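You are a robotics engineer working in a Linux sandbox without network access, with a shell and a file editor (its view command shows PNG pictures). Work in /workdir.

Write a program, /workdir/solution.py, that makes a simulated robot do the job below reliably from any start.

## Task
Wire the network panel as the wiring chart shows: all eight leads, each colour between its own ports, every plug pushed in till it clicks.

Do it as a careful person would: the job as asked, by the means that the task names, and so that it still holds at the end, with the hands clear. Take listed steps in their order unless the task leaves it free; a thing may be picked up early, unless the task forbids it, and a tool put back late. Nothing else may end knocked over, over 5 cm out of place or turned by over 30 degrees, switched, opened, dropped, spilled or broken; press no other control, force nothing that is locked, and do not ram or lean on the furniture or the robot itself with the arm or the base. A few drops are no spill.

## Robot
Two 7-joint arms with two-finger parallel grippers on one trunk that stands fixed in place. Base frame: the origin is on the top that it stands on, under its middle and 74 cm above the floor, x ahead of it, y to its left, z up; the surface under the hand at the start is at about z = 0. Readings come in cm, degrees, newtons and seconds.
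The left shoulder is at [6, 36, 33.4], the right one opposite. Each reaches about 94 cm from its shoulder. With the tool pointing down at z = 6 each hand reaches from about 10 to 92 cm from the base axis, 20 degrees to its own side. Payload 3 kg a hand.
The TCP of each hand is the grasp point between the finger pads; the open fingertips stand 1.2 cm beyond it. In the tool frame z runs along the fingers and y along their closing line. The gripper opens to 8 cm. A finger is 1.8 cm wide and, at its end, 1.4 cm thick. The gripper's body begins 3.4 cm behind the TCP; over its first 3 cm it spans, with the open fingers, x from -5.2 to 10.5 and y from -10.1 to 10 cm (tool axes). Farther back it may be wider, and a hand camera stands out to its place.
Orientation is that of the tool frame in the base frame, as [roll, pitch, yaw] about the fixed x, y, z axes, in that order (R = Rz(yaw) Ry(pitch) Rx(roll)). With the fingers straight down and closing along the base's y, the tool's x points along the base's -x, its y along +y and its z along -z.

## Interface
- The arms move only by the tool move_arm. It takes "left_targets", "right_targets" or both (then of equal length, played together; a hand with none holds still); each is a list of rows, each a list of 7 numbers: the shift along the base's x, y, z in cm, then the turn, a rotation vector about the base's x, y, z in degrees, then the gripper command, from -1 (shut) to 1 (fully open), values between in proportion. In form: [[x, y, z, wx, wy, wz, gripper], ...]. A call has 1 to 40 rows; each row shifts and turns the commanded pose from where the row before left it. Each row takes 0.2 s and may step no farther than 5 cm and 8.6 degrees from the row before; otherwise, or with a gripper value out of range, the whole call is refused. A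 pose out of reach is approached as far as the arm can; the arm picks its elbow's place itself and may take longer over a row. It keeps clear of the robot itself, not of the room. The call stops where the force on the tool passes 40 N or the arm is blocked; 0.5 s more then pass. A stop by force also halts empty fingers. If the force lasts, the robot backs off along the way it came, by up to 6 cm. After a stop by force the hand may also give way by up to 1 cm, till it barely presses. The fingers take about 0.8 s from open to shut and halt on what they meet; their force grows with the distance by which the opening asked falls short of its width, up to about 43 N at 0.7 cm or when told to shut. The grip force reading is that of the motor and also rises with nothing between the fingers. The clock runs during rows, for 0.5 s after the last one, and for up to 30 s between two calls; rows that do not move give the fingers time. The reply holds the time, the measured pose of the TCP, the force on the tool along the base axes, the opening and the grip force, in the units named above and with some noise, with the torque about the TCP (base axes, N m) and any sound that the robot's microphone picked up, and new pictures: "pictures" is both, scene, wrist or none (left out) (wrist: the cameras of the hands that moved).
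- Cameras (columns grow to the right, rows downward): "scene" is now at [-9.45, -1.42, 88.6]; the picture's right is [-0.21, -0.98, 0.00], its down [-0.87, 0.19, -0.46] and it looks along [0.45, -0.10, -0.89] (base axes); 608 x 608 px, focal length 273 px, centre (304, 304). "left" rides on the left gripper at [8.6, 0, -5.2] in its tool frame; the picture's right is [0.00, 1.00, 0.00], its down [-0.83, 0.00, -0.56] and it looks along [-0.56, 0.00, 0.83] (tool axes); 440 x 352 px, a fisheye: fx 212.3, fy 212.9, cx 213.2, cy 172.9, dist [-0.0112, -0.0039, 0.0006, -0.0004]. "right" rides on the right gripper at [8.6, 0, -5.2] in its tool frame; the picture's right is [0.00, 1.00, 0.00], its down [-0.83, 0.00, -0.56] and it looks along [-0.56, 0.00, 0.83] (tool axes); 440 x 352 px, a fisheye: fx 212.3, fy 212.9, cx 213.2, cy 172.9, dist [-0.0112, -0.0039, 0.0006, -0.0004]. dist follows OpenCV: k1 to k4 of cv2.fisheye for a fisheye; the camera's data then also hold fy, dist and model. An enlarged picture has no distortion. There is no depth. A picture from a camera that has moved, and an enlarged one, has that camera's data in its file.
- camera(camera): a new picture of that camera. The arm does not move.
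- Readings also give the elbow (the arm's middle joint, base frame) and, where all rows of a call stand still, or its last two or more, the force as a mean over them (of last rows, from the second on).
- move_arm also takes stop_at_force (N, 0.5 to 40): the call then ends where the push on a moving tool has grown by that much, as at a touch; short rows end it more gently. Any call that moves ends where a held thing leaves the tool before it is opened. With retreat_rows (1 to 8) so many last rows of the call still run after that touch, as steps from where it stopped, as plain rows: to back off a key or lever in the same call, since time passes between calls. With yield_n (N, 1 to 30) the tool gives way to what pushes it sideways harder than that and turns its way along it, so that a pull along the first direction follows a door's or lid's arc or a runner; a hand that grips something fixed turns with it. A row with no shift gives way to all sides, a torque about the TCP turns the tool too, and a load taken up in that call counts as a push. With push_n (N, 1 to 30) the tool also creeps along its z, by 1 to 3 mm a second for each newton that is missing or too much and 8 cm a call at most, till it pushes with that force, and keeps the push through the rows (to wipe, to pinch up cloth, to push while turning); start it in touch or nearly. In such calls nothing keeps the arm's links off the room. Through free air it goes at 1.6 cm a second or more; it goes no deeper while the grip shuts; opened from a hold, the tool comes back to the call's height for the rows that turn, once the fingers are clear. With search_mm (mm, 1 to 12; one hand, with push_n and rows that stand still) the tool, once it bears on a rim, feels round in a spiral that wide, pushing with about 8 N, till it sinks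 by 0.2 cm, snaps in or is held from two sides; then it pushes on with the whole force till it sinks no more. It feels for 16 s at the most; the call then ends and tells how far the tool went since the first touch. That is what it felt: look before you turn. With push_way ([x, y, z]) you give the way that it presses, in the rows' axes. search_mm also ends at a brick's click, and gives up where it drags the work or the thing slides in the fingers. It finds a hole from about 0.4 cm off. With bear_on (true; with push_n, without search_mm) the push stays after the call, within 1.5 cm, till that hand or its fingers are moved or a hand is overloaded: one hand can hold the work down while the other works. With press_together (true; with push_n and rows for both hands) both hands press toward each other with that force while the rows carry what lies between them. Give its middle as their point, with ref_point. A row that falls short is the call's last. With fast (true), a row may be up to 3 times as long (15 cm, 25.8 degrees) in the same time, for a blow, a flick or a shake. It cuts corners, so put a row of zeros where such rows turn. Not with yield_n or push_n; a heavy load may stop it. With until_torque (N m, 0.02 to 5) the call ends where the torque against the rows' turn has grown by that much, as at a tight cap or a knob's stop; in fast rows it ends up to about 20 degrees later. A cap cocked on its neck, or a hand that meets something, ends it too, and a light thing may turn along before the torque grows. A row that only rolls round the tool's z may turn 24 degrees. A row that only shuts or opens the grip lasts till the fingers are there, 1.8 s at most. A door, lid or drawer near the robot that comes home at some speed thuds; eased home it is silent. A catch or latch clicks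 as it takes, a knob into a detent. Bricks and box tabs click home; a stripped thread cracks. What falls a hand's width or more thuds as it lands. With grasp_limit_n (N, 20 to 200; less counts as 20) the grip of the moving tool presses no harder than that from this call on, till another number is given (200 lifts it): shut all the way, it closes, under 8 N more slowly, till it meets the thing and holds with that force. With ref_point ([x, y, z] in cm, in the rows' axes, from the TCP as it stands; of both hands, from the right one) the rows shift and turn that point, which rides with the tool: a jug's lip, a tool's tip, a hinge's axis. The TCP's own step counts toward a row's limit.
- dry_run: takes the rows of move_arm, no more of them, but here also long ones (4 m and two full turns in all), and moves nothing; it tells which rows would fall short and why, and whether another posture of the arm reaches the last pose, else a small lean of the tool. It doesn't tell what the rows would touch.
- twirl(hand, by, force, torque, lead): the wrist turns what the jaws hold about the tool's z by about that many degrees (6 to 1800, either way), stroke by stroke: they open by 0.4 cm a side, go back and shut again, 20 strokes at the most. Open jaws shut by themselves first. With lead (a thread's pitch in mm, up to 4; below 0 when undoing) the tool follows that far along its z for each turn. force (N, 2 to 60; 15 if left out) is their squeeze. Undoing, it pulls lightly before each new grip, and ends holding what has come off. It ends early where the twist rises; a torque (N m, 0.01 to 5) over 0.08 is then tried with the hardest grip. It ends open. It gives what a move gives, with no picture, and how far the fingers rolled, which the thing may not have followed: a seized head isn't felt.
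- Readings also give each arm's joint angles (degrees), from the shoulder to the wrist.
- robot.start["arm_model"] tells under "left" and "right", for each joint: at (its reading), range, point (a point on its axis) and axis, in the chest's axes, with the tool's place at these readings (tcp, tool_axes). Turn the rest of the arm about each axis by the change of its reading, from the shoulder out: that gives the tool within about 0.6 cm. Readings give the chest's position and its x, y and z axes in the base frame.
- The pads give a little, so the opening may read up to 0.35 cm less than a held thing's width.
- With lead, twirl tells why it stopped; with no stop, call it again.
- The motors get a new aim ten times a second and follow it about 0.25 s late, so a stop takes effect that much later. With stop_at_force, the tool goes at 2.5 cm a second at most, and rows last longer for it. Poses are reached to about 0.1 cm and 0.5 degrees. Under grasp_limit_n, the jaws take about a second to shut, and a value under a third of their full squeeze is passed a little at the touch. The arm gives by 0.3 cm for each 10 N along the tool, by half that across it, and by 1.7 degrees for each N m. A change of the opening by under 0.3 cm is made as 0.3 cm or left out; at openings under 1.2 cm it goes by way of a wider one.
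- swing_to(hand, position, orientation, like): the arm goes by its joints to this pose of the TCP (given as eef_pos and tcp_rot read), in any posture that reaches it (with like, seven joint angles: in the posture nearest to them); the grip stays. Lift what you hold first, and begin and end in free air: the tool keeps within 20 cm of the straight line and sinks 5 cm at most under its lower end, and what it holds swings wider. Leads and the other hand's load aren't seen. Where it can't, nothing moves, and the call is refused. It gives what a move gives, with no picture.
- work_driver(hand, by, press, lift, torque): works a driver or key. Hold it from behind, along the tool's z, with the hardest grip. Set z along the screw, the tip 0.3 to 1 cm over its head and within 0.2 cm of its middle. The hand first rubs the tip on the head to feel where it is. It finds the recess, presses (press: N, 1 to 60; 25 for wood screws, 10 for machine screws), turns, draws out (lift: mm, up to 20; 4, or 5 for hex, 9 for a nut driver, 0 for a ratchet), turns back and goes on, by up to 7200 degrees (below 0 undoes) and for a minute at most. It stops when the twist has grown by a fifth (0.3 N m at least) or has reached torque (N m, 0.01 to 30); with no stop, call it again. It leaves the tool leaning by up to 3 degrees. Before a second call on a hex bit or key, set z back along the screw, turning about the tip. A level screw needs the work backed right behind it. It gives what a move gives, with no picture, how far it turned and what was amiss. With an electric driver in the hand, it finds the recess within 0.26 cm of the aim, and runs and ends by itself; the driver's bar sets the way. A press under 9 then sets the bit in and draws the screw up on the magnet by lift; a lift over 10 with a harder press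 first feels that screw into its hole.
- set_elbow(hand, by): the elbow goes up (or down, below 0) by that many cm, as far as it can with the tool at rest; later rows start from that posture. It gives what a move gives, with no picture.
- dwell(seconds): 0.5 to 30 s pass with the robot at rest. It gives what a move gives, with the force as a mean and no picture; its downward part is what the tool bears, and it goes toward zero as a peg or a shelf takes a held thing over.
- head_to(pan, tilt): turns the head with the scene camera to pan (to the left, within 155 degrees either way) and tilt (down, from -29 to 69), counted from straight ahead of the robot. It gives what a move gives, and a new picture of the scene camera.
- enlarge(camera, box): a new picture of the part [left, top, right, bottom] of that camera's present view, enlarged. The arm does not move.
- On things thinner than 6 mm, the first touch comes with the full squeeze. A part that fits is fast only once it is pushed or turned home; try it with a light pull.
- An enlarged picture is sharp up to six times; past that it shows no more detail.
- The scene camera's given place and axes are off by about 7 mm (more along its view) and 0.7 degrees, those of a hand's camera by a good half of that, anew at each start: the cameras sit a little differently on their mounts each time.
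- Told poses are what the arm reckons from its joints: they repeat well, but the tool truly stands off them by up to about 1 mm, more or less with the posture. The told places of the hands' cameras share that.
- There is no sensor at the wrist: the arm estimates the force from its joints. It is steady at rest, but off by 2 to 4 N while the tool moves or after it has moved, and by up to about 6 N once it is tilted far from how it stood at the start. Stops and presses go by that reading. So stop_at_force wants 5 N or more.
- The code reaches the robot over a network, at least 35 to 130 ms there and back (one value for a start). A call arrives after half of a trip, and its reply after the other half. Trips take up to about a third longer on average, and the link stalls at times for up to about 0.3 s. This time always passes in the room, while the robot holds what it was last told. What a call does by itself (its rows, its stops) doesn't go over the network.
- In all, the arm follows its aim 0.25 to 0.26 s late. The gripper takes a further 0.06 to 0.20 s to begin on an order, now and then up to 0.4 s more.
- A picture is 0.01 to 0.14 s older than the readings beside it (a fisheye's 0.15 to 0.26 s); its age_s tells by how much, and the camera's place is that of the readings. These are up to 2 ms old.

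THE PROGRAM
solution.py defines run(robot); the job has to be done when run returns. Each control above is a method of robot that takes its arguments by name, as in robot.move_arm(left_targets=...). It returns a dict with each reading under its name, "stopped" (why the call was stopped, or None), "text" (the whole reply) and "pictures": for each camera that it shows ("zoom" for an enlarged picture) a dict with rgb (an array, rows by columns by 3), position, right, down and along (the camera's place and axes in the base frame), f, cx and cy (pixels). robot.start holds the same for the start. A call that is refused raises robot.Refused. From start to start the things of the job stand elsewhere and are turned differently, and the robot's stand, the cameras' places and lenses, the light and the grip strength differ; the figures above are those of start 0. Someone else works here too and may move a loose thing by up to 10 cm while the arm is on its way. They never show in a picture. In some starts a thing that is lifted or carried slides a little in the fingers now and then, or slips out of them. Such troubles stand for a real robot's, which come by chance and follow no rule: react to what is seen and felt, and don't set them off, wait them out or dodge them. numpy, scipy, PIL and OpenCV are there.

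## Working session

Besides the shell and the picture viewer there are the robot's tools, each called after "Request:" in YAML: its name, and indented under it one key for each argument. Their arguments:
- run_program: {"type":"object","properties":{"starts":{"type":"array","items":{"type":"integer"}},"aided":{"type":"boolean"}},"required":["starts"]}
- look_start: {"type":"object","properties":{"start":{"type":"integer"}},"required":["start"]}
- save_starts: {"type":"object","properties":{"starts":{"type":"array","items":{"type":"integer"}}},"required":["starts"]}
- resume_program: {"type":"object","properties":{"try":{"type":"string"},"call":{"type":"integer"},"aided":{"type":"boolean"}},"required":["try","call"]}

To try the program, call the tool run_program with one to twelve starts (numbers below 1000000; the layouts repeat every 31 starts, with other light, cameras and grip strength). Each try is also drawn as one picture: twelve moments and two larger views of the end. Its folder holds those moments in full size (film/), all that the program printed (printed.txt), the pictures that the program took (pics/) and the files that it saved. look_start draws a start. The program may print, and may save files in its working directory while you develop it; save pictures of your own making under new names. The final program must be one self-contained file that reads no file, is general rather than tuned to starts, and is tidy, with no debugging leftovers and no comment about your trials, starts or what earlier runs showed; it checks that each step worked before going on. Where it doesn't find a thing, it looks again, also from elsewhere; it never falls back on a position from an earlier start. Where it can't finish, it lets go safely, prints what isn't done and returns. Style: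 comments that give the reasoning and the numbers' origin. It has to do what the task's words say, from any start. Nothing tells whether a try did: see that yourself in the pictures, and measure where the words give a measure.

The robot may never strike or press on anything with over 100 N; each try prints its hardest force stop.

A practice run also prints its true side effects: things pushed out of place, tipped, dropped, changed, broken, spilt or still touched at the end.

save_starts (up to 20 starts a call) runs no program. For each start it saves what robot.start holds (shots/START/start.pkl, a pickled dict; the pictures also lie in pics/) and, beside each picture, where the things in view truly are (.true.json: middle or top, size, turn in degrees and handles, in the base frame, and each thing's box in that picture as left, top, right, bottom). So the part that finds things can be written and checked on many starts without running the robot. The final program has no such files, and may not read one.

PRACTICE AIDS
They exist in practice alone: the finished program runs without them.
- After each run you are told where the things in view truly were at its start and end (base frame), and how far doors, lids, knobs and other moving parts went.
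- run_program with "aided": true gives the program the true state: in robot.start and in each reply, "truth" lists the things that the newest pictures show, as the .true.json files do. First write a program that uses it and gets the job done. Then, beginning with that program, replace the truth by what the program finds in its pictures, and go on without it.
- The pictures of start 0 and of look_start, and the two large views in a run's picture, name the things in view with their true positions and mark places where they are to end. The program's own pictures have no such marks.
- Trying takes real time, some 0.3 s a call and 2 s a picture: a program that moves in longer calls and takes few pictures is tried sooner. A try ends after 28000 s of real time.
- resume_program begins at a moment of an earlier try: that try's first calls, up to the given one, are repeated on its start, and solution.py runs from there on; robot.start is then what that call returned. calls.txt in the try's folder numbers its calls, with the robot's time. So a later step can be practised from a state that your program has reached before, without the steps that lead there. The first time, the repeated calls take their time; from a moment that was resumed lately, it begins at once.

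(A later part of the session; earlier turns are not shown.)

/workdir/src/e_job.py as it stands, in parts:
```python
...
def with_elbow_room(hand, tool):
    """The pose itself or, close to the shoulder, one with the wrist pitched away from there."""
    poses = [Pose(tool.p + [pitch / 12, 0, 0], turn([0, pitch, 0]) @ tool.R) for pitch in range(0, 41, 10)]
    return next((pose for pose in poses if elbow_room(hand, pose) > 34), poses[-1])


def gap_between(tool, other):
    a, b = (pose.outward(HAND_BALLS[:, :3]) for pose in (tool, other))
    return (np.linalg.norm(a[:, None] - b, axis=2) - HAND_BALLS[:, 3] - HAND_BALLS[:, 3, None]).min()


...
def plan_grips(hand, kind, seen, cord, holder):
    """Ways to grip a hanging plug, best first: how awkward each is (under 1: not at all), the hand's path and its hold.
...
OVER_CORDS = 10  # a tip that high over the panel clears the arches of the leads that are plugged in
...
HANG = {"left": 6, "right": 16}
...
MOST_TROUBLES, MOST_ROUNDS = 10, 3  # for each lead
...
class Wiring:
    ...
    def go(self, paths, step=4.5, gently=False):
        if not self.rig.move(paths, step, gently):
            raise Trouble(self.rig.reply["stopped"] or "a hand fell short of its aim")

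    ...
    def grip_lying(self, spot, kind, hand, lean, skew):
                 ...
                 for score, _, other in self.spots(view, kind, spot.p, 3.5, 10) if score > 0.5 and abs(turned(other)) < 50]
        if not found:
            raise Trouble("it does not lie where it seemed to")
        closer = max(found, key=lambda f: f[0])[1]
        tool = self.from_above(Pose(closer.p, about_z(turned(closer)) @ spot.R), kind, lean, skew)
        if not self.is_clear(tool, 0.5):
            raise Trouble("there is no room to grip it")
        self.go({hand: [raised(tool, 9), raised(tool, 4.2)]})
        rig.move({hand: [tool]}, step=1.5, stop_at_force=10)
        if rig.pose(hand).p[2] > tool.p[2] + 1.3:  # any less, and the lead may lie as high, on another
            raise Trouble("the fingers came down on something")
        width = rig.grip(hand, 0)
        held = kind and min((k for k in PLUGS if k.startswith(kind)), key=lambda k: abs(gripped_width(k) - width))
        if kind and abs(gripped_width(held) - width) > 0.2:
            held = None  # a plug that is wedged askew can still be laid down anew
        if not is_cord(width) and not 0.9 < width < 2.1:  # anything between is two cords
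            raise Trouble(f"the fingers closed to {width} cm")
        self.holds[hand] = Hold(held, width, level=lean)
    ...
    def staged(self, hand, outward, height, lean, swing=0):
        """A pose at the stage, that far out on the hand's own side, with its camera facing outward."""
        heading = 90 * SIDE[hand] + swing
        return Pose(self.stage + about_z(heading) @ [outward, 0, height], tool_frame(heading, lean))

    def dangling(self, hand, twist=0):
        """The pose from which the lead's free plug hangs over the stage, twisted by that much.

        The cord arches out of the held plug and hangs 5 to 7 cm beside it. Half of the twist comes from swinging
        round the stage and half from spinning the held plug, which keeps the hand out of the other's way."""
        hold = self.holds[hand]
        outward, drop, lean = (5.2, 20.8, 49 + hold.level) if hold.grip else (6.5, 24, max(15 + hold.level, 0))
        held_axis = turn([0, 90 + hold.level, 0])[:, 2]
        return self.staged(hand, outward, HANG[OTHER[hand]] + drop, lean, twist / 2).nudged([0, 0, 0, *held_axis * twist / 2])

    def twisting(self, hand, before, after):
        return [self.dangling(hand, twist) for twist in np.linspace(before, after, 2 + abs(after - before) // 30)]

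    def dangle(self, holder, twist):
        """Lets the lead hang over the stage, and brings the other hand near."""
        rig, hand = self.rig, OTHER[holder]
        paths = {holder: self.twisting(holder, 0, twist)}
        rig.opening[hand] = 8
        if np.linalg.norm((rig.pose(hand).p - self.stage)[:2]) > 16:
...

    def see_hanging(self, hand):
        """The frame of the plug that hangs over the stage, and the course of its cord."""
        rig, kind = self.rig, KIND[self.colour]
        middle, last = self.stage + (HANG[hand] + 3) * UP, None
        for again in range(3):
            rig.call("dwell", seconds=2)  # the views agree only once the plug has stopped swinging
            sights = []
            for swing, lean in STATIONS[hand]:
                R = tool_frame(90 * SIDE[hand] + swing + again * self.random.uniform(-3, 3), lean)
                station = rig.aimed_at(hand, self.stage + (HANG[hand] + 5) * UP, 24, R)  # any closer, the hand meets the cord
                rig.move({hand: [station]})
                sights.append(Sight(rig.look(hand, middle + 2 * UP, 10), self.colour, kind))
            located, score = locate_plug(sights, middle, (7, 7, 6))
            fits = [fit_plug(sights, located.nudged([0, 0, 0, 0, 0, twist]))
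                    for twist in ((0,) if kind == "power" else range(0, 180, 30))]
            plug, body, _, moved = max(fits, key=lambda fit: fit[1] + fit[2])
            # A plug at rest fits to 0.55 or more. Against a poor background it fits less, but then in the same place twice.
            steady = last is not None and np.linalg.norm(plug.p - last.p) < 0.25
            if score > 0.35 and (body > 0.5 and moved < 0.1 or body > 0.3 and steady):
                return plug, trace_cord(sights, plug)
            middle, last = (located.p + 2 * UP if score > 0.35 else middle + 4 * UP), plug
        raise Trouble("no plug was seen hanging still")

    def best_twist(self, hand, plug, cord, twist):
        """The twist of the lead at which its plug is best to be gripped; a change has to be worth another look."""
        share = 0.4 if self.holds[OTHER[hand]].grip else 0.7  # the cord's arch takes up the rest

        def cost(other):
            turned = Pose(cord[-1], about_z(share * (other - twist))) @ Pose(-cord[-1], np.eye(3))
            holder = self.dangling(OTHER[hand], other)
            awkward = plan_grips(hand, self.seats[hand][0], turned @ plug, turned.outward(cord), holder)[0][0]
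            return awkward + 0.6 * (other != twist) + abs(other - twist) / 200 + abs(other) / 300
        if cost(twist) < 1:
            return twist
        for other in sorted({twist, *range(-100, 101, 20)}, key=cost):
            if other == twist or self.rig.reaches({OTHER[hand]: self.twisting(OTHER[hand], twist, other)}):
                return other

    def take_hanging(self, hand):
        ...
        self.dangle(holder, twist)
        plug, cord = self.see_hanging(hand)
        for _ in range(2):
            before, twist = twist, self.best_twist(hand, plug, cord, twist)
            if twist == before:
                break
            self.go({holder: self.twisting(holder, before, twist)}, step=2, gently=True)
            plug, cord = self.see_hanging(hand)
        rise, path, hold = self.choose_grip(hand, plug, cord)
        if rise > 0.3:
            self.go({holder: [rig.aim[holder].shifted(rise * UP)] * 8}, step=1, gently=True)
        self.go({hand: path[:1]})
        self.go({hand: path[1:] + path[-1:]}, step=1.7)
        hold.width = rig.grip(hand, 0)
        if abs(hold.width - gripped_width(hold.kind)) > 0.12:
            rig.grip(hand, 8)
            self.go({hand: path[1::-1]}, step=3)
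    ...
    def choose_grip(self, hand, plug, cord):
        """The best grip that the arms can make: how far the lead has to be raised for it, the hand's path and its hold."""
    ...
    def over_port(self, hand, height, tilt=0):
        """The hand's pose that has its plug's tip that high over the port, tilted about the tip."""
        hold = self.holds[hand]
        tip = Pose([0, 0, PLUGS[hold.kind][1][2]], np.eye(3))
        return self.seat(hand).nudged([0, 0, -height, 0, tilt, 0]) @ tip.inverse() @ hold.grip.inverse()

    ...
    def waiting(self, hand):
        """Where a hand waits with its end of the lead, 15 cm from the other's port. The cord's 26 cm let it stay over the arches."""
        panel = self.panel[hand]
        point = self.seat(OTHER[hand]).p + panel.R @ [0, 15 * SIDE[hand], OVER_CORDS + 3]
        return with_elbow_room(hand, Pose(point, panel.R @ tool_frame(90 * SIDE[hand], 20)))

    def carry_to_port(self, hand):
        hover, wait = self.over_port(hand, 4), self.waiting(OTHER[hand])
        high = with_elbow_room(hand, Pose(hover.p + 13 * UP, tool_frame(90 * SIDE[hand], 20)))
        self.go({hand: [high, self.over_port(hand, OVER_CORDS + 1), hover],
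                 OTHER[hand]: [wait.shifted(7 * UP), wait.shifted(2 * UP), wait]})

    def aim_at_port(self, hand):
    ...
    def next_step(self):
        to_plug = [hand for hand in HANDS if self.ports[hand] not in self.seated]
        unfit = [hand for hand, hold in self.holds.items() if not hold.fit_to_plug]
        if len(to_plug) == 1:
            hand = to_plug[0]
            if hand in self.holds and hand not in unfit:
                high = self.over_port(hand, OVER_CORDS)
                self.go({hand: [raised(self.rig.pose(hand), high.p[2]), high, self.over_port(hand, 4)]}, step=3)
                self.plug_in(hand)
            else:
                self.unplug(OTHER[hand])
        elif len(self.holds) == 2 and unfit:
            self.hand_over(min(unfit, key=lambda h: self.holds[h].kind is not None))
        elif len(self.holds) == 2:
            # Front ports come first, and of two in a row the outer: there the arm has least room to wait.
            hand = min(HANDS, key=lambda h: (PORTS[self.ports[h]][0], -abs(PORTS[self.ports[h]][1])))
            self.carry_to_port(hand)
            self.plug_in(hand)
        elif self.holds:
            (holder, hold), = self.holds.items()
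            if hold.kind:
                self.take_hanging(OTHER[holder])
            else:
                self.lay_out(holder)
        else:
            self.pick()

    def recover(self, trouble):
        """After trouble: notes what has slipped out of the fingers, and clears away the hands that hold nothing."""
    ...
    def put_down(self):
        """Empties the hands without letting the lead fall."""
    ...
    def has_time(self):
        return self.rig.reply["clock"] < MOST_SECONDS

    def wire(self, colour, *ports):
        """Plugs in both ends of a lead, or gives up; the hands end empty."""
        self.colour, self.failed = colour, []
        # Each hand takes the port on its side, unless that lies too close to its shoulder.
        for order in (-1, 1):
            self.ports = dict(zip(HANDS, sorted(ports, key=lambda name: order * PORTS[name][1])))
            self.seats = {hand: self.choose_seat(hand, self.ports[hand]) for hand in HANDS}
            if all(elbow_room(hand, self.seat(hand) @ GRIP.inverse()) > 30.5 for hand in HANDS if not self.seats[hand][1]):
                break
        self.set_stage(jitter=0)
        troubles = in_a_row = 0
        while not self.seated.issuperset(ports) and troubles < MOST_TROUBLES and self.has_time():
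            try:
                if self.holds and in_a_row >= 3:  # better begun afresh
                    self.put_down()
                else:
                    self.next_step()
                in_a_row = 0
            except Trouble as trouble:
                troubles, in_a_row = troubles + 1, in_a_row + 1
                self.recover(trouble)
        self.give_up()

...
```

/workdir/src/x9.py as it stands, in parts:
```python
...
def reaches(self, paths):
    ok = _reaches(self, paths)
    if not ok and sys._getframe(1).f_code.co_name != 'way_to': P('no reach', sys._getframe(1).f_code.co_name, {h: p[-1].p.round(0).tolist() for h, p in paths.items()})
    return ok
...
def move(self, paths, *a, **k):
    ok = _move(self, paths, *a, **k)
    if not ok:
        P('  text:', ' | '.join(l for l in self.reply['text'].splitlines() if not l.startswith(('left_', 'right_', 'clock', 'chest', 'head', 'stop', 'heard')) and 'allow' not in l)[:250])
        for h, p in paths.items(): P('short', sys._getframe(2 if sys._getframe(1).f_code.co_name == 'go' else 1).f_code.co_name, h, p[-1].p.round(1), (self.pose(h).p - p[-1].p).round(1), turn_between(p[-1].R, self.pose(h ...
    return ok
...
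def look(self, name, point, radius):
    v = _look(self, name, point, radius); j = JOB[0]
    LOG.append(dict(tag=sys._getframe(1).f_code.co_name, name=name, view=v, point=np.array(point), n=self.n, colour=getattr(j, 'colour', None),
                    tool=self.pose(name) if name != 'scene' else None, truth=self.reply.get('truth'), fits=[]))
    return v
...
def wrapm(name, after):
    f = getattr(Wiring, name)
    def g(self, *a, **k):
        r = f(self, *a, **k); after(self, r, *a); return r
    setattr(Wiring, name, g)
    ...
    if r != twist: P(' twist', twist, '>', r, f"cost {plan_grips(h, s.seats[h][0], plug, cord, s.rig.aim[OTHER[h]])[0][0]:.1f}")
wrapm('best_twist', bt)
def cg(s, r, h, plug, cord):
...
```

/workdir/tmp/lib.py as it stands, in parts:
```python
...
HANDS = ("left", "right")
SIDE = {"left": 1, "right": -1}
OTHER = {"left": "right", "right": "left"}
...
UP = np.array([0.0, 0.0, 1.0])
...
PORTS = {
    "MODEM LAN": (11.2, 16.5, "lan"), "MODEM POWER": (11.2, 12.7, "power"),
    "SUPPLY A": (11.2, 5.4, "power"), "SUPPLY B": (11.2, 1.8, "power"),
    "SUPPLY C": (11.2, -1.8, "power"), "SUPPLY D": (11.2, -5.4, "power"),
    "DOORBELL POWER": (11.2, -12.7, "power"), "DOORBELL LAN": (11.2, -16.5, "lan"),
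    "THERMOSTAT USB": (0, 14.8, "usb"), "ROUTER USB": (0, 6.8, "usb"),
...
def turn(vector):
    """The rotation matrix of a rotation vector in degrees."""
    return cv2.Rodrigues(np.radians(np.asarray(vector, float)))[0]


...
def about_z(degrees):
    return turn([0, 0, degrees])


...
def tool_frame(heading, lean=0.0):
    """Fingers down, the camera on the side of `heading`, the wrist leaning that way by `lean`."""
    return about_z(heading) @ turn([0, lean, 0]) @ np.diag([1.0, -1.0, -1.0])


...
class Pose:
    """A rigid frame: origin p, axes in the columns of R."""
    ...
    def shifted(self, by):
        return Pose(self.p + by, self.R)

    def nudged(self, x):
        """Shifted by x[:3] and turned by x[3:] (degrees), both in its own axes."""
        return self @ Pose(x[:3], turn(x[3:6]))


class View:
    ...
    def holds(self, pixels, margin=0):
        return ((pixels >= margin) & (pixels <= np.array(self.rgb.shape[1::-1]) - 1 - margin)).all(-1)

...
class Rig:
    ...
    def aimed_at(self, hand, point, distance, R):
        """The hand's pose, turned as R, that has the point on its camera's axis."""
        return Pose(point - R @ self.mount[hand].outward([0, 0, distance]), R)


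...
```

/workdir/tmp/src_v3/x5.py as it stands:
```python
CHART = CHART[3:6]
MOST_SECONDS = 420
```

```bash
cd /workdir && cp -r src tmp/src_v4 && python - <<'E'
import re
p='src/e_job.py'; s=open(p).read()
def rep(a,b):
    global s
    assert s.count(a)==1,(s.count(a),a)
    s=s.replace(a,b)
rep('''        rig.move({hand: [tool]}, step=1.5, stop_at_force=10)
''','''        rig.move({hand: [tool]}, step=0.25, stop_at_force=10)  # slowly, since a stop takes effect 0.25 s late
''')
rep('''        """The pose from which the lead's free plug hangs over the stage, twisted by that much.

        The cord arches out of the held plug and hangs 5 to 7 cm beside it. Half of the twist comes from swinging
        round the stage and half from spinning the held plug, which keeps the hand out of the other's way."""
        hold = self.holds[hand]
        outward, drop, lean = (5.2, 20.8, 49 + hold.level) if hold.grip else (6.5, 24, max(15 + hold.level, 0))
        held_axis = turn([0, 90 + hold.level, 0])[:, 2]
        return self.staged(hand, outward, HANG[OTHER[hand]] + drop, lean, twist / 2).nudged([0, 0, 0, *held_axis * twist / 2])

    def twisting(self, hand, before, after):
        return [self.dangling(hand, twist) for twist in np.linspace(before, after, 2 + abs(after - before) // 30)]

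    def dangle(self, holder, twist):
        """Lets the lead hang over the stage, and brings the other hand near."""
        rig, hand = self.rig, OTHER[holder]
        paths = {holder: self.twisting(holder, 0, twist)}
''','''        """The pose from which the lead's free plug hangs over the stage, with the whole lead swung round by that much.

        The cord arches out of the held plug and hangs 5 to 7 cm beside it."""
        hold = self.holds[hand]
        outward, drop, lean = (5.2, 20.8, 49 + hold.level) if hold.grip else (6.5, 24, max(15 + hold.level, 0))
        return self.staged(hand, outward, HANG[OTHER[hand]] + drop, lean, swing)

    def swinging(self, hand, before, after):
        return [self.dangling(hand, swing) for swing in np.linspace(before, after, 2 + abs(after - before) // 30)]

    def dangle(self, holder, swing):
        """Lets the lead hang over the stage, and brings the other hand near."""
        rig, hand = self.rig, OTHER[holder]
        paths = {holder: self.swinging(holder, 0, swing)}
''')
rep("def dangling(self, hand, twist=0):","def dangling(self, hand, swing=0):")
rep('''    def see_hanging(self, hand):
''','''    def station(self, hand, swing, lean):
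        """A pose from which to look at the hanging plug, clear of the other hand. Closer than 24 cm the hand meets the cord."""
        R, point = tool_frame(90 * SIDE[hand] + swing, lean), self.stage + (HANG[hand] + 5) * UP
        poses = [self.rig.aimed_at(hand, point, distance, R) for distance in range(24, 36)]
        return next((pose for pose in poses if gap_between(pose, self.rig.aim[OTHER[hand]]) > 3.5), poses[-1])

    def see_hanging(self, hand):
''')
rep('''                R = tool_frame(90 * SIDE[hand] + swing + again * self.random.uniform(-3, 3), lean)
                station = rig.aimed_at(hand, self.stage + (HANG[hand] + 5) * UP, 24, R)  # any closer, the hand meets the cord
                rig.move({hand: [station]})
''','''                rig.move({hand: [self.station(hand, swing + again * self.random.uniform(-3, 3), lean)]})
''')
a=s.index("    def best_twist("); b=s.index("        rise, path, hold = self.choose_grip(")
s=s[:a]+'''    def best_swing(self, hand, plug, cord, swing):
        """The swing of the lead at which its plug is best to be gripped; a change has to be worth another look."""
        def cost(other):
            turned = Pose(self.stage, about_z(other - swing)) @ Pose(-self.stage, np.eye(3))
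            holder = self.dangling(OTHER[hand], other)
            awkward = plan_grips(hand, self.seats[hand][0], turned @ plug, turned.outward(cord), holder)[0][0]
            return awkward + 0.6 * (other != swing) + abs(other - swing) / 120 + abs(other) / 180
        if cost(swing) < 1:
            return swing
        for other in sorted(range(-60, 61, 15), key=cost):
            if other == swing or self.rig.reaches({OTHER[hand]: self.swinging(OTHER[hand], swing, other)}):
                return other

    def take_hanging(self, hand):
        """Lets the other hand dangle the lead over the stage, and grips the plug that hangs down."""
        rig, holder, kind = self.rig, OTHER[hand], self.seats[hand][0]
        # The two plugs of a lead at rest face the same way: to be gripped by other sides, one has to be swung round.
        swing = 60 * SIDE[holder] * ((self.holds[holder].kind == "lan across") != (kind == "lan across"))
        self.dangle(holder, swing)
        plug, cord = self.see_hanging(hand)
        better = self.best_swing(hand, plug, cord, swing)
        if better != swing:
            self.go({holder: self.swinging(holder, swing, better)}, step=2, gently=True)
            plug, cord = self.see_hanging(hand)
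'''+s[b:]
rep('''    def carry_to_port(self, hand):
        hover, wait = self.over_port(hand, 4), self.waiting(OTHER[hand])
        high = with_elbow_room(hand, Pose(hover.p + 13 * UP, tool_frame(90 * SIDE[hand], 20)))
        self.go({hand: [high, self.over_port(hand, OVER_CORDS + 1), hover],
                 OTHER[hand]: [wait.shifted(7 * UP), wait.shifted(2 * UP), wait]})
''','''    def carrying(self, hand):
        """The paths that take one hand over its port, with the other beside it."""
        hover, wait = self.over_port(hand, 4), self.waiting(OTHER[hand])
        high = with_elbow_room(hand, Pose(hover.p + 13 * UP, tool_frame(90 * SIDE[hand], 20)))
        return {hand: [high, self.over_port(hand, OVER_CORDS + 1), hover],
                OTHER[hand]: [wait.shifted(7 * UP), wait.shifted(2 * UP), wait]}

    def first_to_plug(self):
        """Front ports come first, and of two in a row the outer: there the arm has least room to wait.

        Where the hands have swapped ports, the inner one comes first, so that the arms never cross."""
        u, v = ({hand: PORTS[self.ports[hand]][k] for hand in HANDS} for k in (0, 1))
        order = sorted(HANDS, key=lambda h: (u[h], -abs(v[h])) if v["left"] > v["right"] else abs(v[h]))
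        return next((hand for hand in order if self.rig.reaches(self.carrying(hand))), order[0])
''')
rep('''            # Front ports come first, and of two in a row the outer: there the arm has least room to wait.
            hand = min(HANDS, key=lambda h: (PORTS[self.ports[h]][0], -abs(PORTS[self.ports[h]][1])))
            self.carry_to_port(hand)
''','''            hand = self.first_to_plug()
            self.go(self.carrying(hand))
''')
open(p,'w').write(s)
p='src/x9.py'; s=open(p).read()
s=s.replace("wrapm('best_twist', bt)","wrapm('best_swing', bt)")
open(p,'w').write(s)
E
grep -n "twist" src/e_job.py; cat src/x5.py; cat mk; cat tmp/lg.py
```

```text
458:            fits = [fit_plug(sights, located.nudged([0, 0, 0, 0, 0, twist]))
459:                    for twist in ((0,) if kind == "power" else range(0, 180, 30))]
CHART = CHART[:6]
MOST_SECONDS = 900
#!/bin/sh
cd /workdir
if [ "$1" = final ]; then cat src/[a-w]_*.py > solution.py; else cat src/[a-w]_*.py src/x9.py $@ > solution.py; fi
python -m pyflakes solution.py 2>/dev/null; python -c "import ast;ast.parse(open('solution.py').read())"
import sys,re
L=open(f'/workdir/runs/{sys.argv[1]}/printed.txt').read().splitlines(); a,b=int(sys.argv[2]),int(sys.argv[3]); c=0; out=[]; cur=''
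for l in L:
    m=re.match(r'\[(\d+)s c(\d+)\]\s*(.*)',l)
    if m: c=int(m[2]); t=m[3]
    else: t='!! '+re.sub(r'^\w+ lead: ','',l)[:70]
    if not a<=c<=b or t.startswith(('swing','holds','STOP','calib')) or t.strip()=='text:': continue
    t=re.sub(r'\s+',' ',t).replace('[ ','[').replace(' ]',']').replace('left','L').replace('right','R')
    if t.startswith('=='): t='\n'+f'{m[1]}s '+t if ' L ' in t else t
    elif t.startswith('hang'): t=f'c{c} '+re.sub(r' \[[^\[]*\]$','',t)
    elif t.startswith('press'):
        k=re.match(r'press (\d+) (search)? ?off (\[.*?\]) depth (\S+) \[(\S+) (\S+) (\S+)\] ?(SNAP)?',t); t=f"p{k[1]}{'s' if k[2] else ''} d{k[4]} t{float(k[6]):.0f}{' SNAP'+k[3] if k[8] else ''}"
    elif t.startswith('shut'): continue
    elif t.startswith('text'): t=f'c{c} '+re.sub(r'.*?\(row \d+: ','',t)[:60]
    elif t.startswith('short'): t=t[:t.index(']')+1] if len(sys.argv)<5 else t
    elif t.startswith('gripped'): t=f'c{c} '+re.sub(r'moved.*?\] ','',t)
    elif t.startswith('grip'): t=re.sub(r'grip (\w) \[(\S+) \S+ (\S+)\]',r'g\1(\2,\3)',t)
    elif t.startswith('!!') or t.startswith('heard'): t=f'c{c} '+t
    out.append(t)
print(' | '.join(out))
```

```bash
cd /workdir && python - <<'E'
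p='src/e_job.py'; s=open(p).read()
def rep(a,b):
    global s
    assert s.count(a)==1,(s.count(a),a)
    s=s.replace(a,b)
rep('''        troubles = in_a_row = 0
        while not self.seated.issuperset(ports) and troubles < MOST_TROUBLES and self.has_time():
            try:
                if self.holds and in_a_row >= 3:  # better begun afresh
                    self.put_down()
                else:
                    self.next_step()
                in_a_row = 0
            except Trouble as trouble:
                troubles, in_a_row = troubles + 1, in_a_row + 1
                self.recover(trouble)
''','''        troubles = when_picked = 0
        while not self.seated.issuperset(ports) and troubles < MOST_TROUBLES and self.has_time():
            if not self.holds:
                when_picked = troubles
            try:
                if troubles - when_picked >= 4:  # better begun afresh
                    self.put_down()
                else:
                    self.next_step()
            except Trouble as trouble:
                troubles += 1
                self.recover(trouble)
''')
open(p,'w').write(s)
E
./mk
```

```text
(no output)
```

Request:
run_program:
  starts: [106,107,110,93]

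```text
start 106: the program ran to its end; ended at 1044 s after 653 calls; force stops 0; side effects: none; picture: runs/025_start106/film.png
truly, at the start (base frame, cm): yellow network lead middle [33.2, 10.6, 0.2]; yellow network plug middle [20.8, 11.0, 0.7], turned -92.0 degrees; yellow network plug middle [45.6, 10.2, 0.7], turned -92.0 degrees; white usb lead middle [33.0, 16.1, 0.2]; white usb plug middle [20.8, 16.1, 0.5], turned -90.0 degrees; white usb plug middle [45.2, 16.1, 0.5], turned -90.0 degrees; black power lead middle [32.9, 25.5, 0.2]; black power plug middle [21.8, 30.7, 0.6], turned -115.0 degrees; black power plug middle [43.9, 20.1, 0.6], turned -116.0 degrees; black power lead middle [42.3, 18.2, 0.2]; black power plug middle [30.9, 23.0, 0.6], turned -106.0 degrees; black power plug middle [53.9, 14.6, 0.6], turned -112.0 degrees; blue network lead middle [34.5, -37.7, 0.2]; blue network plug middle [46.9, -37.1, 0.7], turned -87.0 degrees; green network lead middle [36.7, -44.8, 0.3]; green network plug middle [24.7, -44.3, 0.7], turned -100.0 degrees
truly, at the end (base frame, cm): yellow network lead middle [23.9, -2.7, 9.0]; yellow network plug middle [30.4, 4.2, 4.6], turned 96.0 degrees; yellow network plug middle [20.5, -9.8, 4.5], turned -85.0 degrees; white usb lead middle [16.4, -2.5, 8.7]; white usb plug middle [20.2, -6.5, 4.7], turned 95.0 degrees; white usb plug middle [19.4, 1.5, 4.7], turned -85.0 degrees; black power lead middle [25.5, -11.5, 9.4]; black power plug middle [20.8, -13.2, 4.7], turned 108.0 degrees; black power plug middle [31.8, -10.4, 4.7], turned -48.0 degrees; black power lead middle [28.5, -2.3, 10.5]; black power plug middle [30.8, 0.5, 4.7], turned 89.0 degrees; black power plug middle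 [31.5, -6.8, 4.7], turned -126.0 degrees; blue network lead middle [26.0, -22.6, 7.4]; blue network plug middle [33.5, -28.7, 4.5], turned 96.0 degrees; blue network plug middle [21.1, -16.6, 4.6], turned -84.0 degrees; green network lead middle [21.1, -26.9, 6.5]
 -0.  ] depth 0.86 [ 0.1 -0.6  0.1] SNAP
[829s c511]  panel [-0.01  0.01] -0.0 chart [21.7 -2.2]
[829s c511] == MODEM POWER left power 0
[829s c511] == SUPPLY A right power -55
[840s c519]  gripped left power lean -25 skew 0 [31.  23.   1.5] moved [0.1 0. ] 1.06 [(0.88, 0.0)]
[858s c529]  hang right [-0.2 -0.6 16.7] ax[-9.  1.] hd10 [(0.56, 0.72, 0.79, 0.04)] [0.72]
[858s c530]  plan c0.2 hd-108 roll-12 gap12 rise1 
[868s c535]   shut 1.12
[871s c537]   grip right [ 0.35  0.   -1.94] 0.82
[905s c562]  hang left [-1.3  0.8  6.4] ax[ -6. -17.] hd13 [(0.45, 0.37, 0.76, 0.08), (0.43, 0.19, 0.57, 0.02), (0.47, 0.76, 0.71, 0.05)] [0.76]
[905s c563]  plan c0.1 hd90 roll-0 gap12  
[911s c567]   shut 1.12
[914s c569]   grip left [ 0.33  0.07 -1.8 ] 0.82
[919s c572]   grip left [ 0.37  0.02 -1.84] 0.77
[919s c573]   port [-0.06  0.04]
[922s c575]    press 20  off [0.06 0.01] depth 0.92 [-0.  -0.1 -0.1] SNAP
[931s c578] swing left [ 34 -31 -51 140 -27  63 -91] [ -12  -20  -10  141   -4   58 -109]
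[934s c580]   grip right [ 0.43  0.04 -1.95] 0.87
[934s c581]   port [ 0.07 -0.12]
[938s c583]    press 20  off [ 0.03 -0.  ] depth 0.96 [-0.1  0.1 -0. ] SNAP
[944s c587]  panel [ 0.02 -0.04] -0.0 chart [21.8 -2.2]
[944s c587] == SUPPLY D left power 55
[944s c587] == DOORBELL POWER right power -55
[954s c598]  gripped right power lean 0 skew -30 [ 37.8 -46.6   1.5] moved [-0.2 -0.1] 1.06 [(0.86, 0.0)]
[954s c599] no reach <genexpr> {'right': [30.0, -45.0, 42.0]}
[971s c609]  hang left [0.  0.3 5.7] ax[-6.  0.] hd2 [(0.5, 0.82, 0.83, 0.02)] [0.82]
[971s c610]  plan c0.3 hd90 roll12 gap12  
[978s c614]   shut 1.12
[980s c616]   grip left [ 0.33  0.06 -1.92] 0.81
[998s c627]  hang right [-0.4 -0.1 16.3] ax[-3.  9.] hd-10 [(0.49, 0.73, 0.81, 0.04)] [0.73]
[998s c628]  plan c0.3 hd-106 roll-12 gap10 rise1 
[1008s c633]   shut 1.09
[1010s c635]   grip right [ 0.19  0.03 -2.06] 0.79
[1015s c638]   grip right [ 0.19  0.01 -2.03] 0.83
[1015s c639]   port [-0.13  0.01]
[1019s c641]    press 20  off [-0.11  0.04] depth 0.8 [-0.5  0.  -0.7] SNAP
[1027s c645]   grip left [ 0.37  0.07 -1.91] 0.81
[1027s c646]   port [-0.12 -0.13]
[1031s c648]    press 20  off [ 0.09 -0.02] depth 0.87 [ 0.   0.4 -0.2] SNAP
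[1044s c651] swing left [-129   48  117  139  -44   73  -78] [ -12  -20   -9  141   -4   58 -109]
[1044s c653]  panel [-0.02 -0.  ] -0.0 chart [21.7 -2.2]
all eight leads are plugged in
[1044s c653] wall 2416 {'move_arm': 1880, 'enlarge': 288, 'swing_to': 52, 'dry_run': 45, 'dwell': 96}

start 107: the program ran to its end; ended at 1127 s after 725 calls; force stops 0; side effects: none; picture: runs/025_start107/film.png
truly, at the start (base frame, cm): yellow network lead middle [30.3, 7.9, 0.2]; yellow network plug middle [18.0, 9.6, 0.7], turned -96.0 degrees; yellow network plug middle [42.7, 7.0, 0.7], turned -96.0 degrees; white usb lead middle [43.0, 10.4, 0.2]; white usb plug middle [30.8, 10.3, 0.5], turned -90.0 degrees; white usb plug middle [55.1, 10.5, 0.5], turned -90.0 degrees; black power lead middle [42.8, 15.1, 0.2]; black power plug middle [30.6, 15.2, 0.6], turned -90.0 degrees; black power plug middle [55.0, 15.0, 0.6], turned -90.0 degrees; black power lead middle [25.7, 19.7, 0.2]; black power plug middle [13.7, 17.2, 0.6], turned -78.0 degrees; black power plug middle [37.6, 22.2, 0.6], turned -78.0 degrees; blue network lead middle [36.8, -40.8, 0.2]; blue network plug middle [24.4, -40.4, 0.7], turned -92.0 degrees; blue network plug middle [49.2, -41.2, 0.7], turned -92.0 degrees; green network lead middle [34.3, -47.9, 0.2]
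truly, at the end (base frame, cm): yellow network lead middle [28.9, -7.1, 8.8]; yellow network plug middle [24.3, -13.4, 4.5], turned 86.0 degrees; yellow network plug middle [36.3, -1.1, 4.5], turned -93.0 degrees; white usb lead middle [21.9, -5.4, 10.3]; white usb plug middle [25.0, -2.0, 4.7], turned 87.0 degrees; white usb plug middle [24.5, -10.0, 4.7], turned -94.0 degrees; black power lead middle [28.5, -14.5, 9.4]; black power plug middle [24.1, -16.8, 4.7], turned 87.0 degrees; black power plug middle [35.3, -15.7, 4.7], turned -127.0 degrees; black power lead middle [27.2, -25.0, 7.3]; black power plug middle [35.1, -19.3, 4.7], turned 90.0 degrees; black power plug middle [23.2, -29.7, 4.7], turned -128.0 degrees; blue network lead middle [27.9, -27.0, 8.5]; blue network plug middle [23.8, -20.2, 4.5], turned 87.0 degrees; blue network plug middle [34.2, -34.0, 4.5], turned -94.0 degrees; green network lead middle [21.2, -29.4, 7.2]
: ('power', False)}
[890s c575] swing right [-57 -26  93 101  37  73 -62] [ 45   4   3 103   8  64 -44]
[901s c583]  hang left [-0.5 -1.8  5.1] ax[-1.  4.] hd2 [(0.54, 0.7, 0.81, 0.04)] [0.7]
[901s c584]  plan c1.0 hd89 roll-16 gap10  
[908s c588]   shut 0.0
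black lead: the fingers closed to 0.0 cm
[916s c594]  holds {'right': ('power', False)}
[926s c602]  hang left [ 1.  -4.1  4.5] ax[2. 3.] hd-33 [(0.51, 0.7, 0.85, 0.04)] [0.7]
[926s c603]  plan c1.4 hd91 roll20 gap9  
[934s c607]   shut 1.06
[936s c609]   grip left [ 0.75 -0.1  -3.  ] 0.83
black lead: the plug sits badly in the fingers
[938s c612]  holds {'right': ('power', False), 'left': ('power', False)}
[954s c623]  hang right [-0.2  1.2 16.5] ax[-8. 26.] hd12 [(0.48, 0.72, 0.85, 0.07)] [0.72]
[954s c624]  plan c0.1 hd-92 roll4 gap12  
[963s c629]   shut 1.09
[966s c631]   grip right [-0.01  0.07 -2.26] 0.77
[982s c642]  hang left [-0.1 -1.   4.5] ax[  8. -23.] hd-6 [(0.51, 0.76, 0.84, 0.04)] [0.76]
[982s c643]  plan c0.1 hd90 roll-0 gap13 rise2 
[993s c648]   shut 1.09
[995s c650]   grip left [ 0.83 -0.11 -2.32] 0.77
black lead: the plug sits badly in the fingers
[997s c653]  holds {'right': ('power', True), 'left': ('power', False)}
[1010s c658] swing left [-140   36  124  139  -32   66  -86] [ -12  -20   -9  141   -4   58 -109]
[1023s c663]  laid out
[1027s c664] heard: thud
[1032s c665] swing right [ 117   25 -141  141   18   60 -126] [ -12  -20  -10  141   -4   58 -109]
[1042s c673]  gripped right power lean 25 skew 0 [ 59.3 -61.3   1.5] moved [-0.2  0.3] 1.06 [(0.81, 0.0)]
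[1059s c683]  hang left [-3.6 -3.9  6.5] ax[  5. -25.] hd5 [(0.46, 0.69, 0.84, 0.03)] [0.69]
[1059s c684]  plan c0.0 hd92 roll-4 gap14  
[1066s c688]   shut 1.12
[1068s c690]   grip left [ 0.01 -0.11 -1.87] 0.79
[1085s c701]  hang right [ 0.1  1.4 17.6] ax[-26.  23.] hd-11 [(0.51, 0.8, 0.78, 0.08)] [0.8]
[1085s c702]  plan c0.4 hd-92 roll4 gap10  
[1092s c706]   shut 1.09
[1094s c708]   grip right [ 0.35  0.08 -1.88] 0.79
[1100s c711]   grip right [ 0.17 -0.04 -1.86] 0.84
[1100s c712]   port [-0.03 -0.  ]
[1104s c714]    press 20  off [-0.08  0.01] depth 1.02 [-0.  -0.2 -0.3] SNAP
[1115s c718]   grip left [-0.37 -0.12 -1.85] 0.82
[1115s c719]   port [-0.22 -0.01]
[1119s c721]    press 20  off [0.1  0.03] depth 0.89 [ 0.1 -0.3  0.2] SNAP
[1127s c725]  panel [-0.04 -0.04] 0.0 chart [24.   0.9]
all eight leads are plugged in
[1127s c725] wall 2659 {'move_arm': 2037, 'enlarge': 295, 'swing_to': 76, 'dry_run': 57, 'dwell': 126}

start 110: the program ran to its end; ended at 1140 s after 710 calls; force stops 0; side effects: none; picture: runs/025_start110/film.png
truly, at the start (base frame, cm): yellow network lead middle [36.7, 11.6, 0.2]; yellow network plug middle [24.3, 11.6, 0.7], turned -90.0 degrees; yellow network plug middle [49.1, 11.8, 0.7], turned -87.0 degrees; white usb lead middle [41.0, 16.6, 0.2]; white usb plug middle [28.7, 16.6, 0.5], turned -88.0 degrees; white usb plug middle [53.2, 16.3, 0.5], turned -91.0 degrees; black power lead middle [26.6, 21.9, 0.2]; black power plug middle [14.5, 23.3, 0.6], turned -96.0 degrees; black power plug middle [38.7, 20.5, 0.6], turned -96.0 degrees; black power lead middle [41.8, 27.4, 0.2]; black power plug middle [31.0, 33.2, 0.6], turned -118.0 degrees; black power plug middle [52.5, 21.6, 0.6], turned -118.0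 degrees; blue network lead middle [45.3, -36.4, 0.2]; blue network plug middle [32.9, -35.2, 0.7], turned -96.0 degrees; blue network plug middle [57.6, -37.6, 0.7], turned -96.0 degrees; green network lead middle [35.9, -39.8, 0.2]
truly, at the end (base frame, cm): yellow network lead middle [28.4, -2.2, 9.1]; yellow network plug middle [24.4, -9.0, 4.5], turned 91.0 degrees; yellow network plug middle [35.2, 4.4, 4.5], turned -88.0 degrees; white usb lead middle [22.2, -0.8, 10.7]; white usb plug middle [24.3, -5.6, 4.7], turned 90.0 degrees; white usb plug middle [24.0, 2.4, 4.7], turned -88.0 degrees; black power lead middle [28.4, -19.0, 9.4]; black power plug middle [24.9, -25.3, 4.7], turned 98.0 degrees; black power plug middle [35.7, -13.9, 4.7], turned -123.0 degrees; black power lead middle [28.7, -9.5, 9.2]; black power plug middle [35.6, -10.2, 4.7], turned 57.0 degrees; black power plug middle [24.5, -12.4, 4.8], turned -59.0 degrees; blue network lead middle [29.0, -22.4, 8.9]; blue network plug middle [36.2, -28.5, 4.5], turned 92.0 degrees; blue network plug middle [24.6, -15.8, 4.5], turned -88.0 degrees; green network lead middle [22.7, -24.6, 10.4]
-25.] hd10 [(0.49, 0.58, 0.85, 0.03)] [0.58]
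[909s c564]  plan c0.1 hd90 roll-0 gap11  
[916s c568]   shut 1.11
[918s c570]   grip left [-0.05  0.07 -1.57] 0.75
black lead: the plug sits badly in the fingers
[920s c573]  holds {'right': ('power', True), 'left': ('power', False)}
[936s c584]  hang left [ 0.1 -0.5  7. ] ax[  2. -23.] hd-7 [(0.51, 0.62, 0.83, 0.02)] [0.62]
[936s c585]  plan c0.1 hd90 roll0 gap11  
[942s c589]   shut 1.07
[945s c591]   grip left [ 0.97  0.06 -2.03] 0.76
black lead: the plug sits badly in the fingers
[947s c594]  holds {'right': ('power', True), 'left': ('power', False)}
[964s c605]  hang left [-0.2 -0.5  7. ] ax[  2. -23.] hd-6 [(0.48, 0.59, 0.85, 0.02)] [0.59]
[964s c606]  plan c0.1 hd90 roll0 gap11  
[971s c610]   shut 1.11
[974s c612]   grip left [-0.07  0.07 -1.48] 0.79
black lead: the plug sits badly in the fingers
[976s c615]  holds {'right': ('power', True), 'left': ('power', False)}
[999s c624]  laid out
[1016s c633]  gripped right power lean 0 skew 0 [ 44.3 -43.6   1.7] moved [0.3 0.2] 1.04 [(0.8, 0.0)]
[1036s c643]  hang left [-2.7 -1.6  8.9] ax[-13. -24.] hd3 [(0.5, 0.63, 0.81, 0.03)] [0.63]
[1036s c644]  plan c0.0 hd90 roll0 gap13  
[1043s c648]   shut 1.11
[1046s c650]   grip left [ 0.11  0.05 -1.69] 0.77
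[1062s c661]  hang right [-1.4  1.6 17.5] ax[-3. 20.] hd-9 [(0.52, 0.78, 0.82, 0.03)] [0.78]
[1062s c662]  plan c0.2 hd-90 roll-0 gap10  
[1069s c666]   shut 1.11
[1072s c668]   grip right [-0.27 -0.06 -1.44] 0.78
black lead: the plug sits badly in the fingers
[1074s c673]  holds {'left': ('power', True), 'right': ('power', False)}
[1091s c684]  hang right [-1.2  0.9 17.5] ax[-3. 18.] hd-4 [(0.56, 0.77, 0.84, 0.03)] [0.77]
[1091s c685]  plan c0.2 hd-90 roll-0 gap10  
[1098s c689]   shut 1.07
[1100s c691]   grip right [ 0.71 -0.09 -1.71] 0.77
[1106s c694]   grip right [ 0.71 -0.02 -1.68] 0.77
[1106s c695]   port [-0.12  0.02]
[1110s c697]    press 20  off [ 0.09 -0.02] depth 0.75 [-0.2  0.1  0.1] 
[1112s c698]    press 28  off [ 0.06 -0.05] depth 0.96 [-0.2 -0.6 -0.5] SNAP
[1124s c701] swing right [-133   43  118  139  -40   70  -80] [ -12  -20  -10  141   -4   58 -109]
[1128s c703]   grip left [ 0.15 -0.05 -1.73] 0.79
[1128s c704]   port [-0.09  0.02]
[1132s c706]    press 20  off [-0.07  0.03] depth 0.93 [-0.3  0.1  0.2] SNAP
[1140s c710]  panel [0.   0.01] -0.0 chart [27.8 -1.1]
all eight leads are plugged in
[1140s c710] wall 2608 {'move_arm': 2035, 'enlarge': 345, 'dry_run': 42, 'dwell': 113, 'swing_to': 34}

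start 93: the program ran to its end; ended at 945 s after 620 calls; force stops 0; side effects: none; picture: runs/025_start93/film.png
truly, at the start (base frame, cm): yellow network lead middle [42.9, 17.8, 0.2]; yellow network plug middle [30.8, 15.6, 0.7], turned -78.0 degrees; yellow network plug middle [55.0, 20.9, 0.7], turned -78.0 degrees; white usb lead middle [36.7, 24.4, 0.3]; white usb plug middle [25.2, 27.8, 0.5], turned -102.0 degrees; white usb plug middle [48.0, 20.4, 0.5], turned -109.0 degrees; black power lead middle [32.0, 23.9, 0.4]; black power plug middle [19.6, 22.8, 0.6], turned -83.0 degrees; black power plug middle [44.3, 24.1, 0.7], turned -91.0 degrees; black power lead middle [25.9, 26.0, 0.9]; black power plug middle [15.0, 20.0, 0.6], turned 115.0 degrees; black power plug middle [36.4, 32.6, 0.6], turned 125.0 degrees; blue network lead middle [32.0, -30.8, 0.2]; blue network plug middle [19.6, -30.8, 0.7], turned -90.0 degrees; blue network plug middle [44.4, -30.8, 0.7], turned -90.0 degrees; green network lead middle [38.5, -39.1, 0.2]
truly, at the end (base frame, cm): yellow network lead middle [30.7, 1.8, 8.7]; yellow network plug middle [26.4, -4.7, 4.5], turned 88.0 degrees; yellow network plug middle [37.8, 8.1, 4.5], turned -91.0 degrees; white usb lead middle [24.5, 3.6, 10.7]; white usb plug middle [26.4, -1.3, 4.7], turned 88.0 degrees; white usb plug middle [26.6, 6.7, 4.7], turned -90.0 degrees; black power lead middle [30.5, -5.6, 9.3]; black power plug middle [26.3, -8.1, 4.7], turned 99.0 degrees; black power plug middle [37.5, -6.6, 4.7], turned -128.0 degrees; black power lead middle [30.6, -13.9, 9.2]; black power plug middle [26.0, -21.0, 4.8], turned -56.0 degrees; black power plug middle [37.4, -10.2, 4.7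], turned 12.0 degrees; blue network lead middle [29.5, -18.8, 8.0]; blue network plug middle [26.2, -11.6, 4.5], turned 89.0 degrees; blue network plug middle [37.1, -24.8, 4.6], turned -92.0 degrees; green network lead middle [24.0, -20.3, 10.4]
.99] 0.81
[725s c480]   port [-0.13 -0.05]
[729s c482]    press 20  off [-0.14  0.05] depth 0.94 [-0.2 -0.6  0.2] SNAP
[735s c486]  panel [ 0.03 -0.03] 0.0 chart [30.5  3.7]
[735s c486] == MODEM POWER left power 0
[735s c486] == SUPPLY A right power 0
[746s c497]  gripped right power lean 0 skew 0 [ 40.4 -42.4   1.6] moved [ 0.1 -0.1] 1.04 [(0.68, 0.0)]
[746s c498] no reach <genexpr> {'right': [32.0, -42.0, 42.0]}
[774s c515]  hang left [0.2 0.7 6.2] ax[-1. -1.] hd12 [(0.41, 0.38, 0.28, 0.03), (0.48, 0.76, 0.83, 0.05)] [0.76]
[774s c516]  plan c0.5 hd108 roll16 gap12  
[782s c520]   shut 1.12
[784s c522]   grip left [-0.11 -0.03 -2.08] 0.74
[801s c533]  hang right [-0.5 -0.4 16.6] ax[-6.  7.] hd1 [(0.49, 0.71, 0.8, 0.03)] [0.71]
[801s c534]  plan c0.3 hd-89 roll-12 gap10  
[807s c538]   shut 1.12
[809s c540]   grip right [ 0.35 -0.01 -1.98] 0.8
[815s c543]   grip left [-0.15 -0.11 -2.01] 0.82
[815s c544]   port [-0.2  -0.03]
[819s c546]    press 20  off [0.09 0.03] depth 0.9 [ 0.1 -0.5  0.3] SNAP
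[829s c550]   grip right [ 0.53 -0.03 -2.01] 0.75
[829s c551]   port [-0.08  0.05]
[833s c553]    press 20  off [-0.02  0.05] depth 0.04 [-0.1  0.1 -0.2] 
[839s c554]    press 20 search off [-0.29  0.04] depth 0.95 [ 0.5  0.1 -0.3] SNAP
[850s c557] swing right [-130   46  117  138  -42   73  -78] [ -12  -20   -9  141   -3   58 -109]
[850s c559]  panel [-0.    0.03] 0.0 chart [30.7  3.7]
[850s c559] == SUPPLY D left power 0
[850s c559] == DOORBELL POWER right power 0
[861s c567]  gripped right power lean 0 skew 0 [ 47.  -51.8   1.5] moved [-0.  -0.2] 1.04 [(0.69, 0.0)]
[880s c578]  hang left [0.1 0.9 6.3] ax[-0. -1.] hd16 [(0.47, 0.78, 0.82, 0.05)] [0.78]
[880s c579]  plan c0.5 hd90 roll-12 gap12  
[886s c583]   shut 1.08
[888s c585]   grip left [ 0.25  0.02 -2.27] 0.76
[905s c596]  hang right [ 0.5 -0.5 16.2] ax[5. 8.] hd-4 [(0.52, 0.73, 0.79, 0.02)] [0.73]
[905s c597]  plan c0.3 hd-92 roll12 gap11  
[911s c601]   shut 1.12
[913s c603]   grip right [ 0.07 -0.03 -2.  ] 0.77
[920s c606]   grip right [ 0.03 -0.02 -2.  ] 0.84
[920s c607]   port [-0.11 -0.01]
[923s c609]    press 20  off [ 0.12 -0.01] depth 0.97 [-0.3 -0.1  0. ] SNAP
[934s c613]   grip left [-0.03 -0.08 -2.21] 0.8
[934s c614]   port [-0.2  -0.06]
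[938s c616]    press 20  off [0.11 0.02] depth 0.9 [-0.1  0.  -0.1] SNAP
[945s c620]  panel [-0.03 -0.03] 0.0 chart [30.7  3.7]
all eight leads are plugged in
[945s c620] wall 2134 {'move_arm': 1668, 'enlarge': 245, 'dry_run': 41, 'dwell': 94, 'swing_to': 33}
```

```bash
cd /workdir; cat > tmp/tr.py <<'E'
import sys,re,glob
# troubles and oddities per run
for d in sorted(sum([glob.glob(f'/workdir/runs/{a}*') for a in sys.argv[1:]],[])):
    L=open(d+'/printed.txt').read().splitlines(); c=0; out=[]; lead=''
    for l in L:
        m=re.match(r'\[(\d+)s c(\d+)\]\s*(.*)',l)
        if m:
            c=int(m[2]); t=m[3]
            if t.startswith('==') and ' left ' in t: lead=t[3:t.index(' left')]
            if t.startswith(('heard','STOP','laid out','unplugged','twist')): out.append(f'c{c} {t[:50]}')
            if t.startswith('short') and 'see_hanging' not in t: out.append(f'c{c} {t[:t.index("[")]}')
        else: out.append(f'c{c} !! [{lead}] '+re.sub(r'^\w+ lead: ','',l)[:50])
    print(d[14:], '\n   '+' | '.join(out))
E
python tmp/tr.py 025
```

```text
025_start106 
   c23 short calibrate right  | c82 !! [THERMOSTAT USB] the plug sits badly in the fingers | c91 heard: pop | c91 unplugged | c165 twist 0 > -45 cost 4.2 | c222 !! [MODEM LAN] the plug could only be gripped askew | c293 laid out | c307 laid out | c328 twist 0 > 15 cost 1.7 | c376 short park left  | c377 short park left  | c653 !! [SUPPLY D] all eight leads are plugged in
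025_start107 
   c82 !! [THERMOSTAT USB] the plug sits badly in the fingers | c112 short park left  | c113 short park left  | c182 short park left  | c183 short park left  | c299 short park left  | c300 short park left  | c419 !! [LOCK HUB POWER] the plug sits badly in the fingers | c565 !! [SUPPLY D] the fingers closed to 0.98 cm | c588 !! [SUPPLY D] the fingers closed to 0.0 cm | c609 !! [SUPPLY D] the plug sits badly in the fingers | c650 !! [SUPPLY D] the plug sits badly in the fingers | c663 laid out | c664 heard: thud | c725 !! [SUPPLY D] all eight leads are plugged in
025_start110 
   c78 short park left  | c79 short park left  | c481 !! [SUPPLY D] it does not lie where it seemed to | c503 laid out | c530 !! [SUPPLY D] the plug could only be gripped askew | c570 !! [SUPPLY D] the plug sits badly in the fingers | c591 !! [SUPPLY D] the plug sits badly in the fingers | c612 !! [SUPPLY D] the plug sits badly in the fingers | c624 laid out | c668 !! [SUPPLY D] the plug sits badly in the fingers | c710 !! [SUPPLY D] all eight leads are plugged in
025_start93 
   c265 short park left  | c266 short park left  | c390 short next_step left  | c390 !! [SUPPLY C] a hand fell short of its aim | c394 short next_step left  | c394 !! [SUPPLY C] a hand fell short of its aim | c398 short next_step left  | c398 !! [SUPPLY C] a hand fell short of its aim | c405 short plug_in left  | c405 !! [SUPPLY C] a hand fell short of its aim | c410 short park left  | c416 heard: pop | c416 unplugged | c433 !! [SUPPLY C] the plug sits badly in the fingers | c620 !! [SUPPLY D] all eight leads are plugged in
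```

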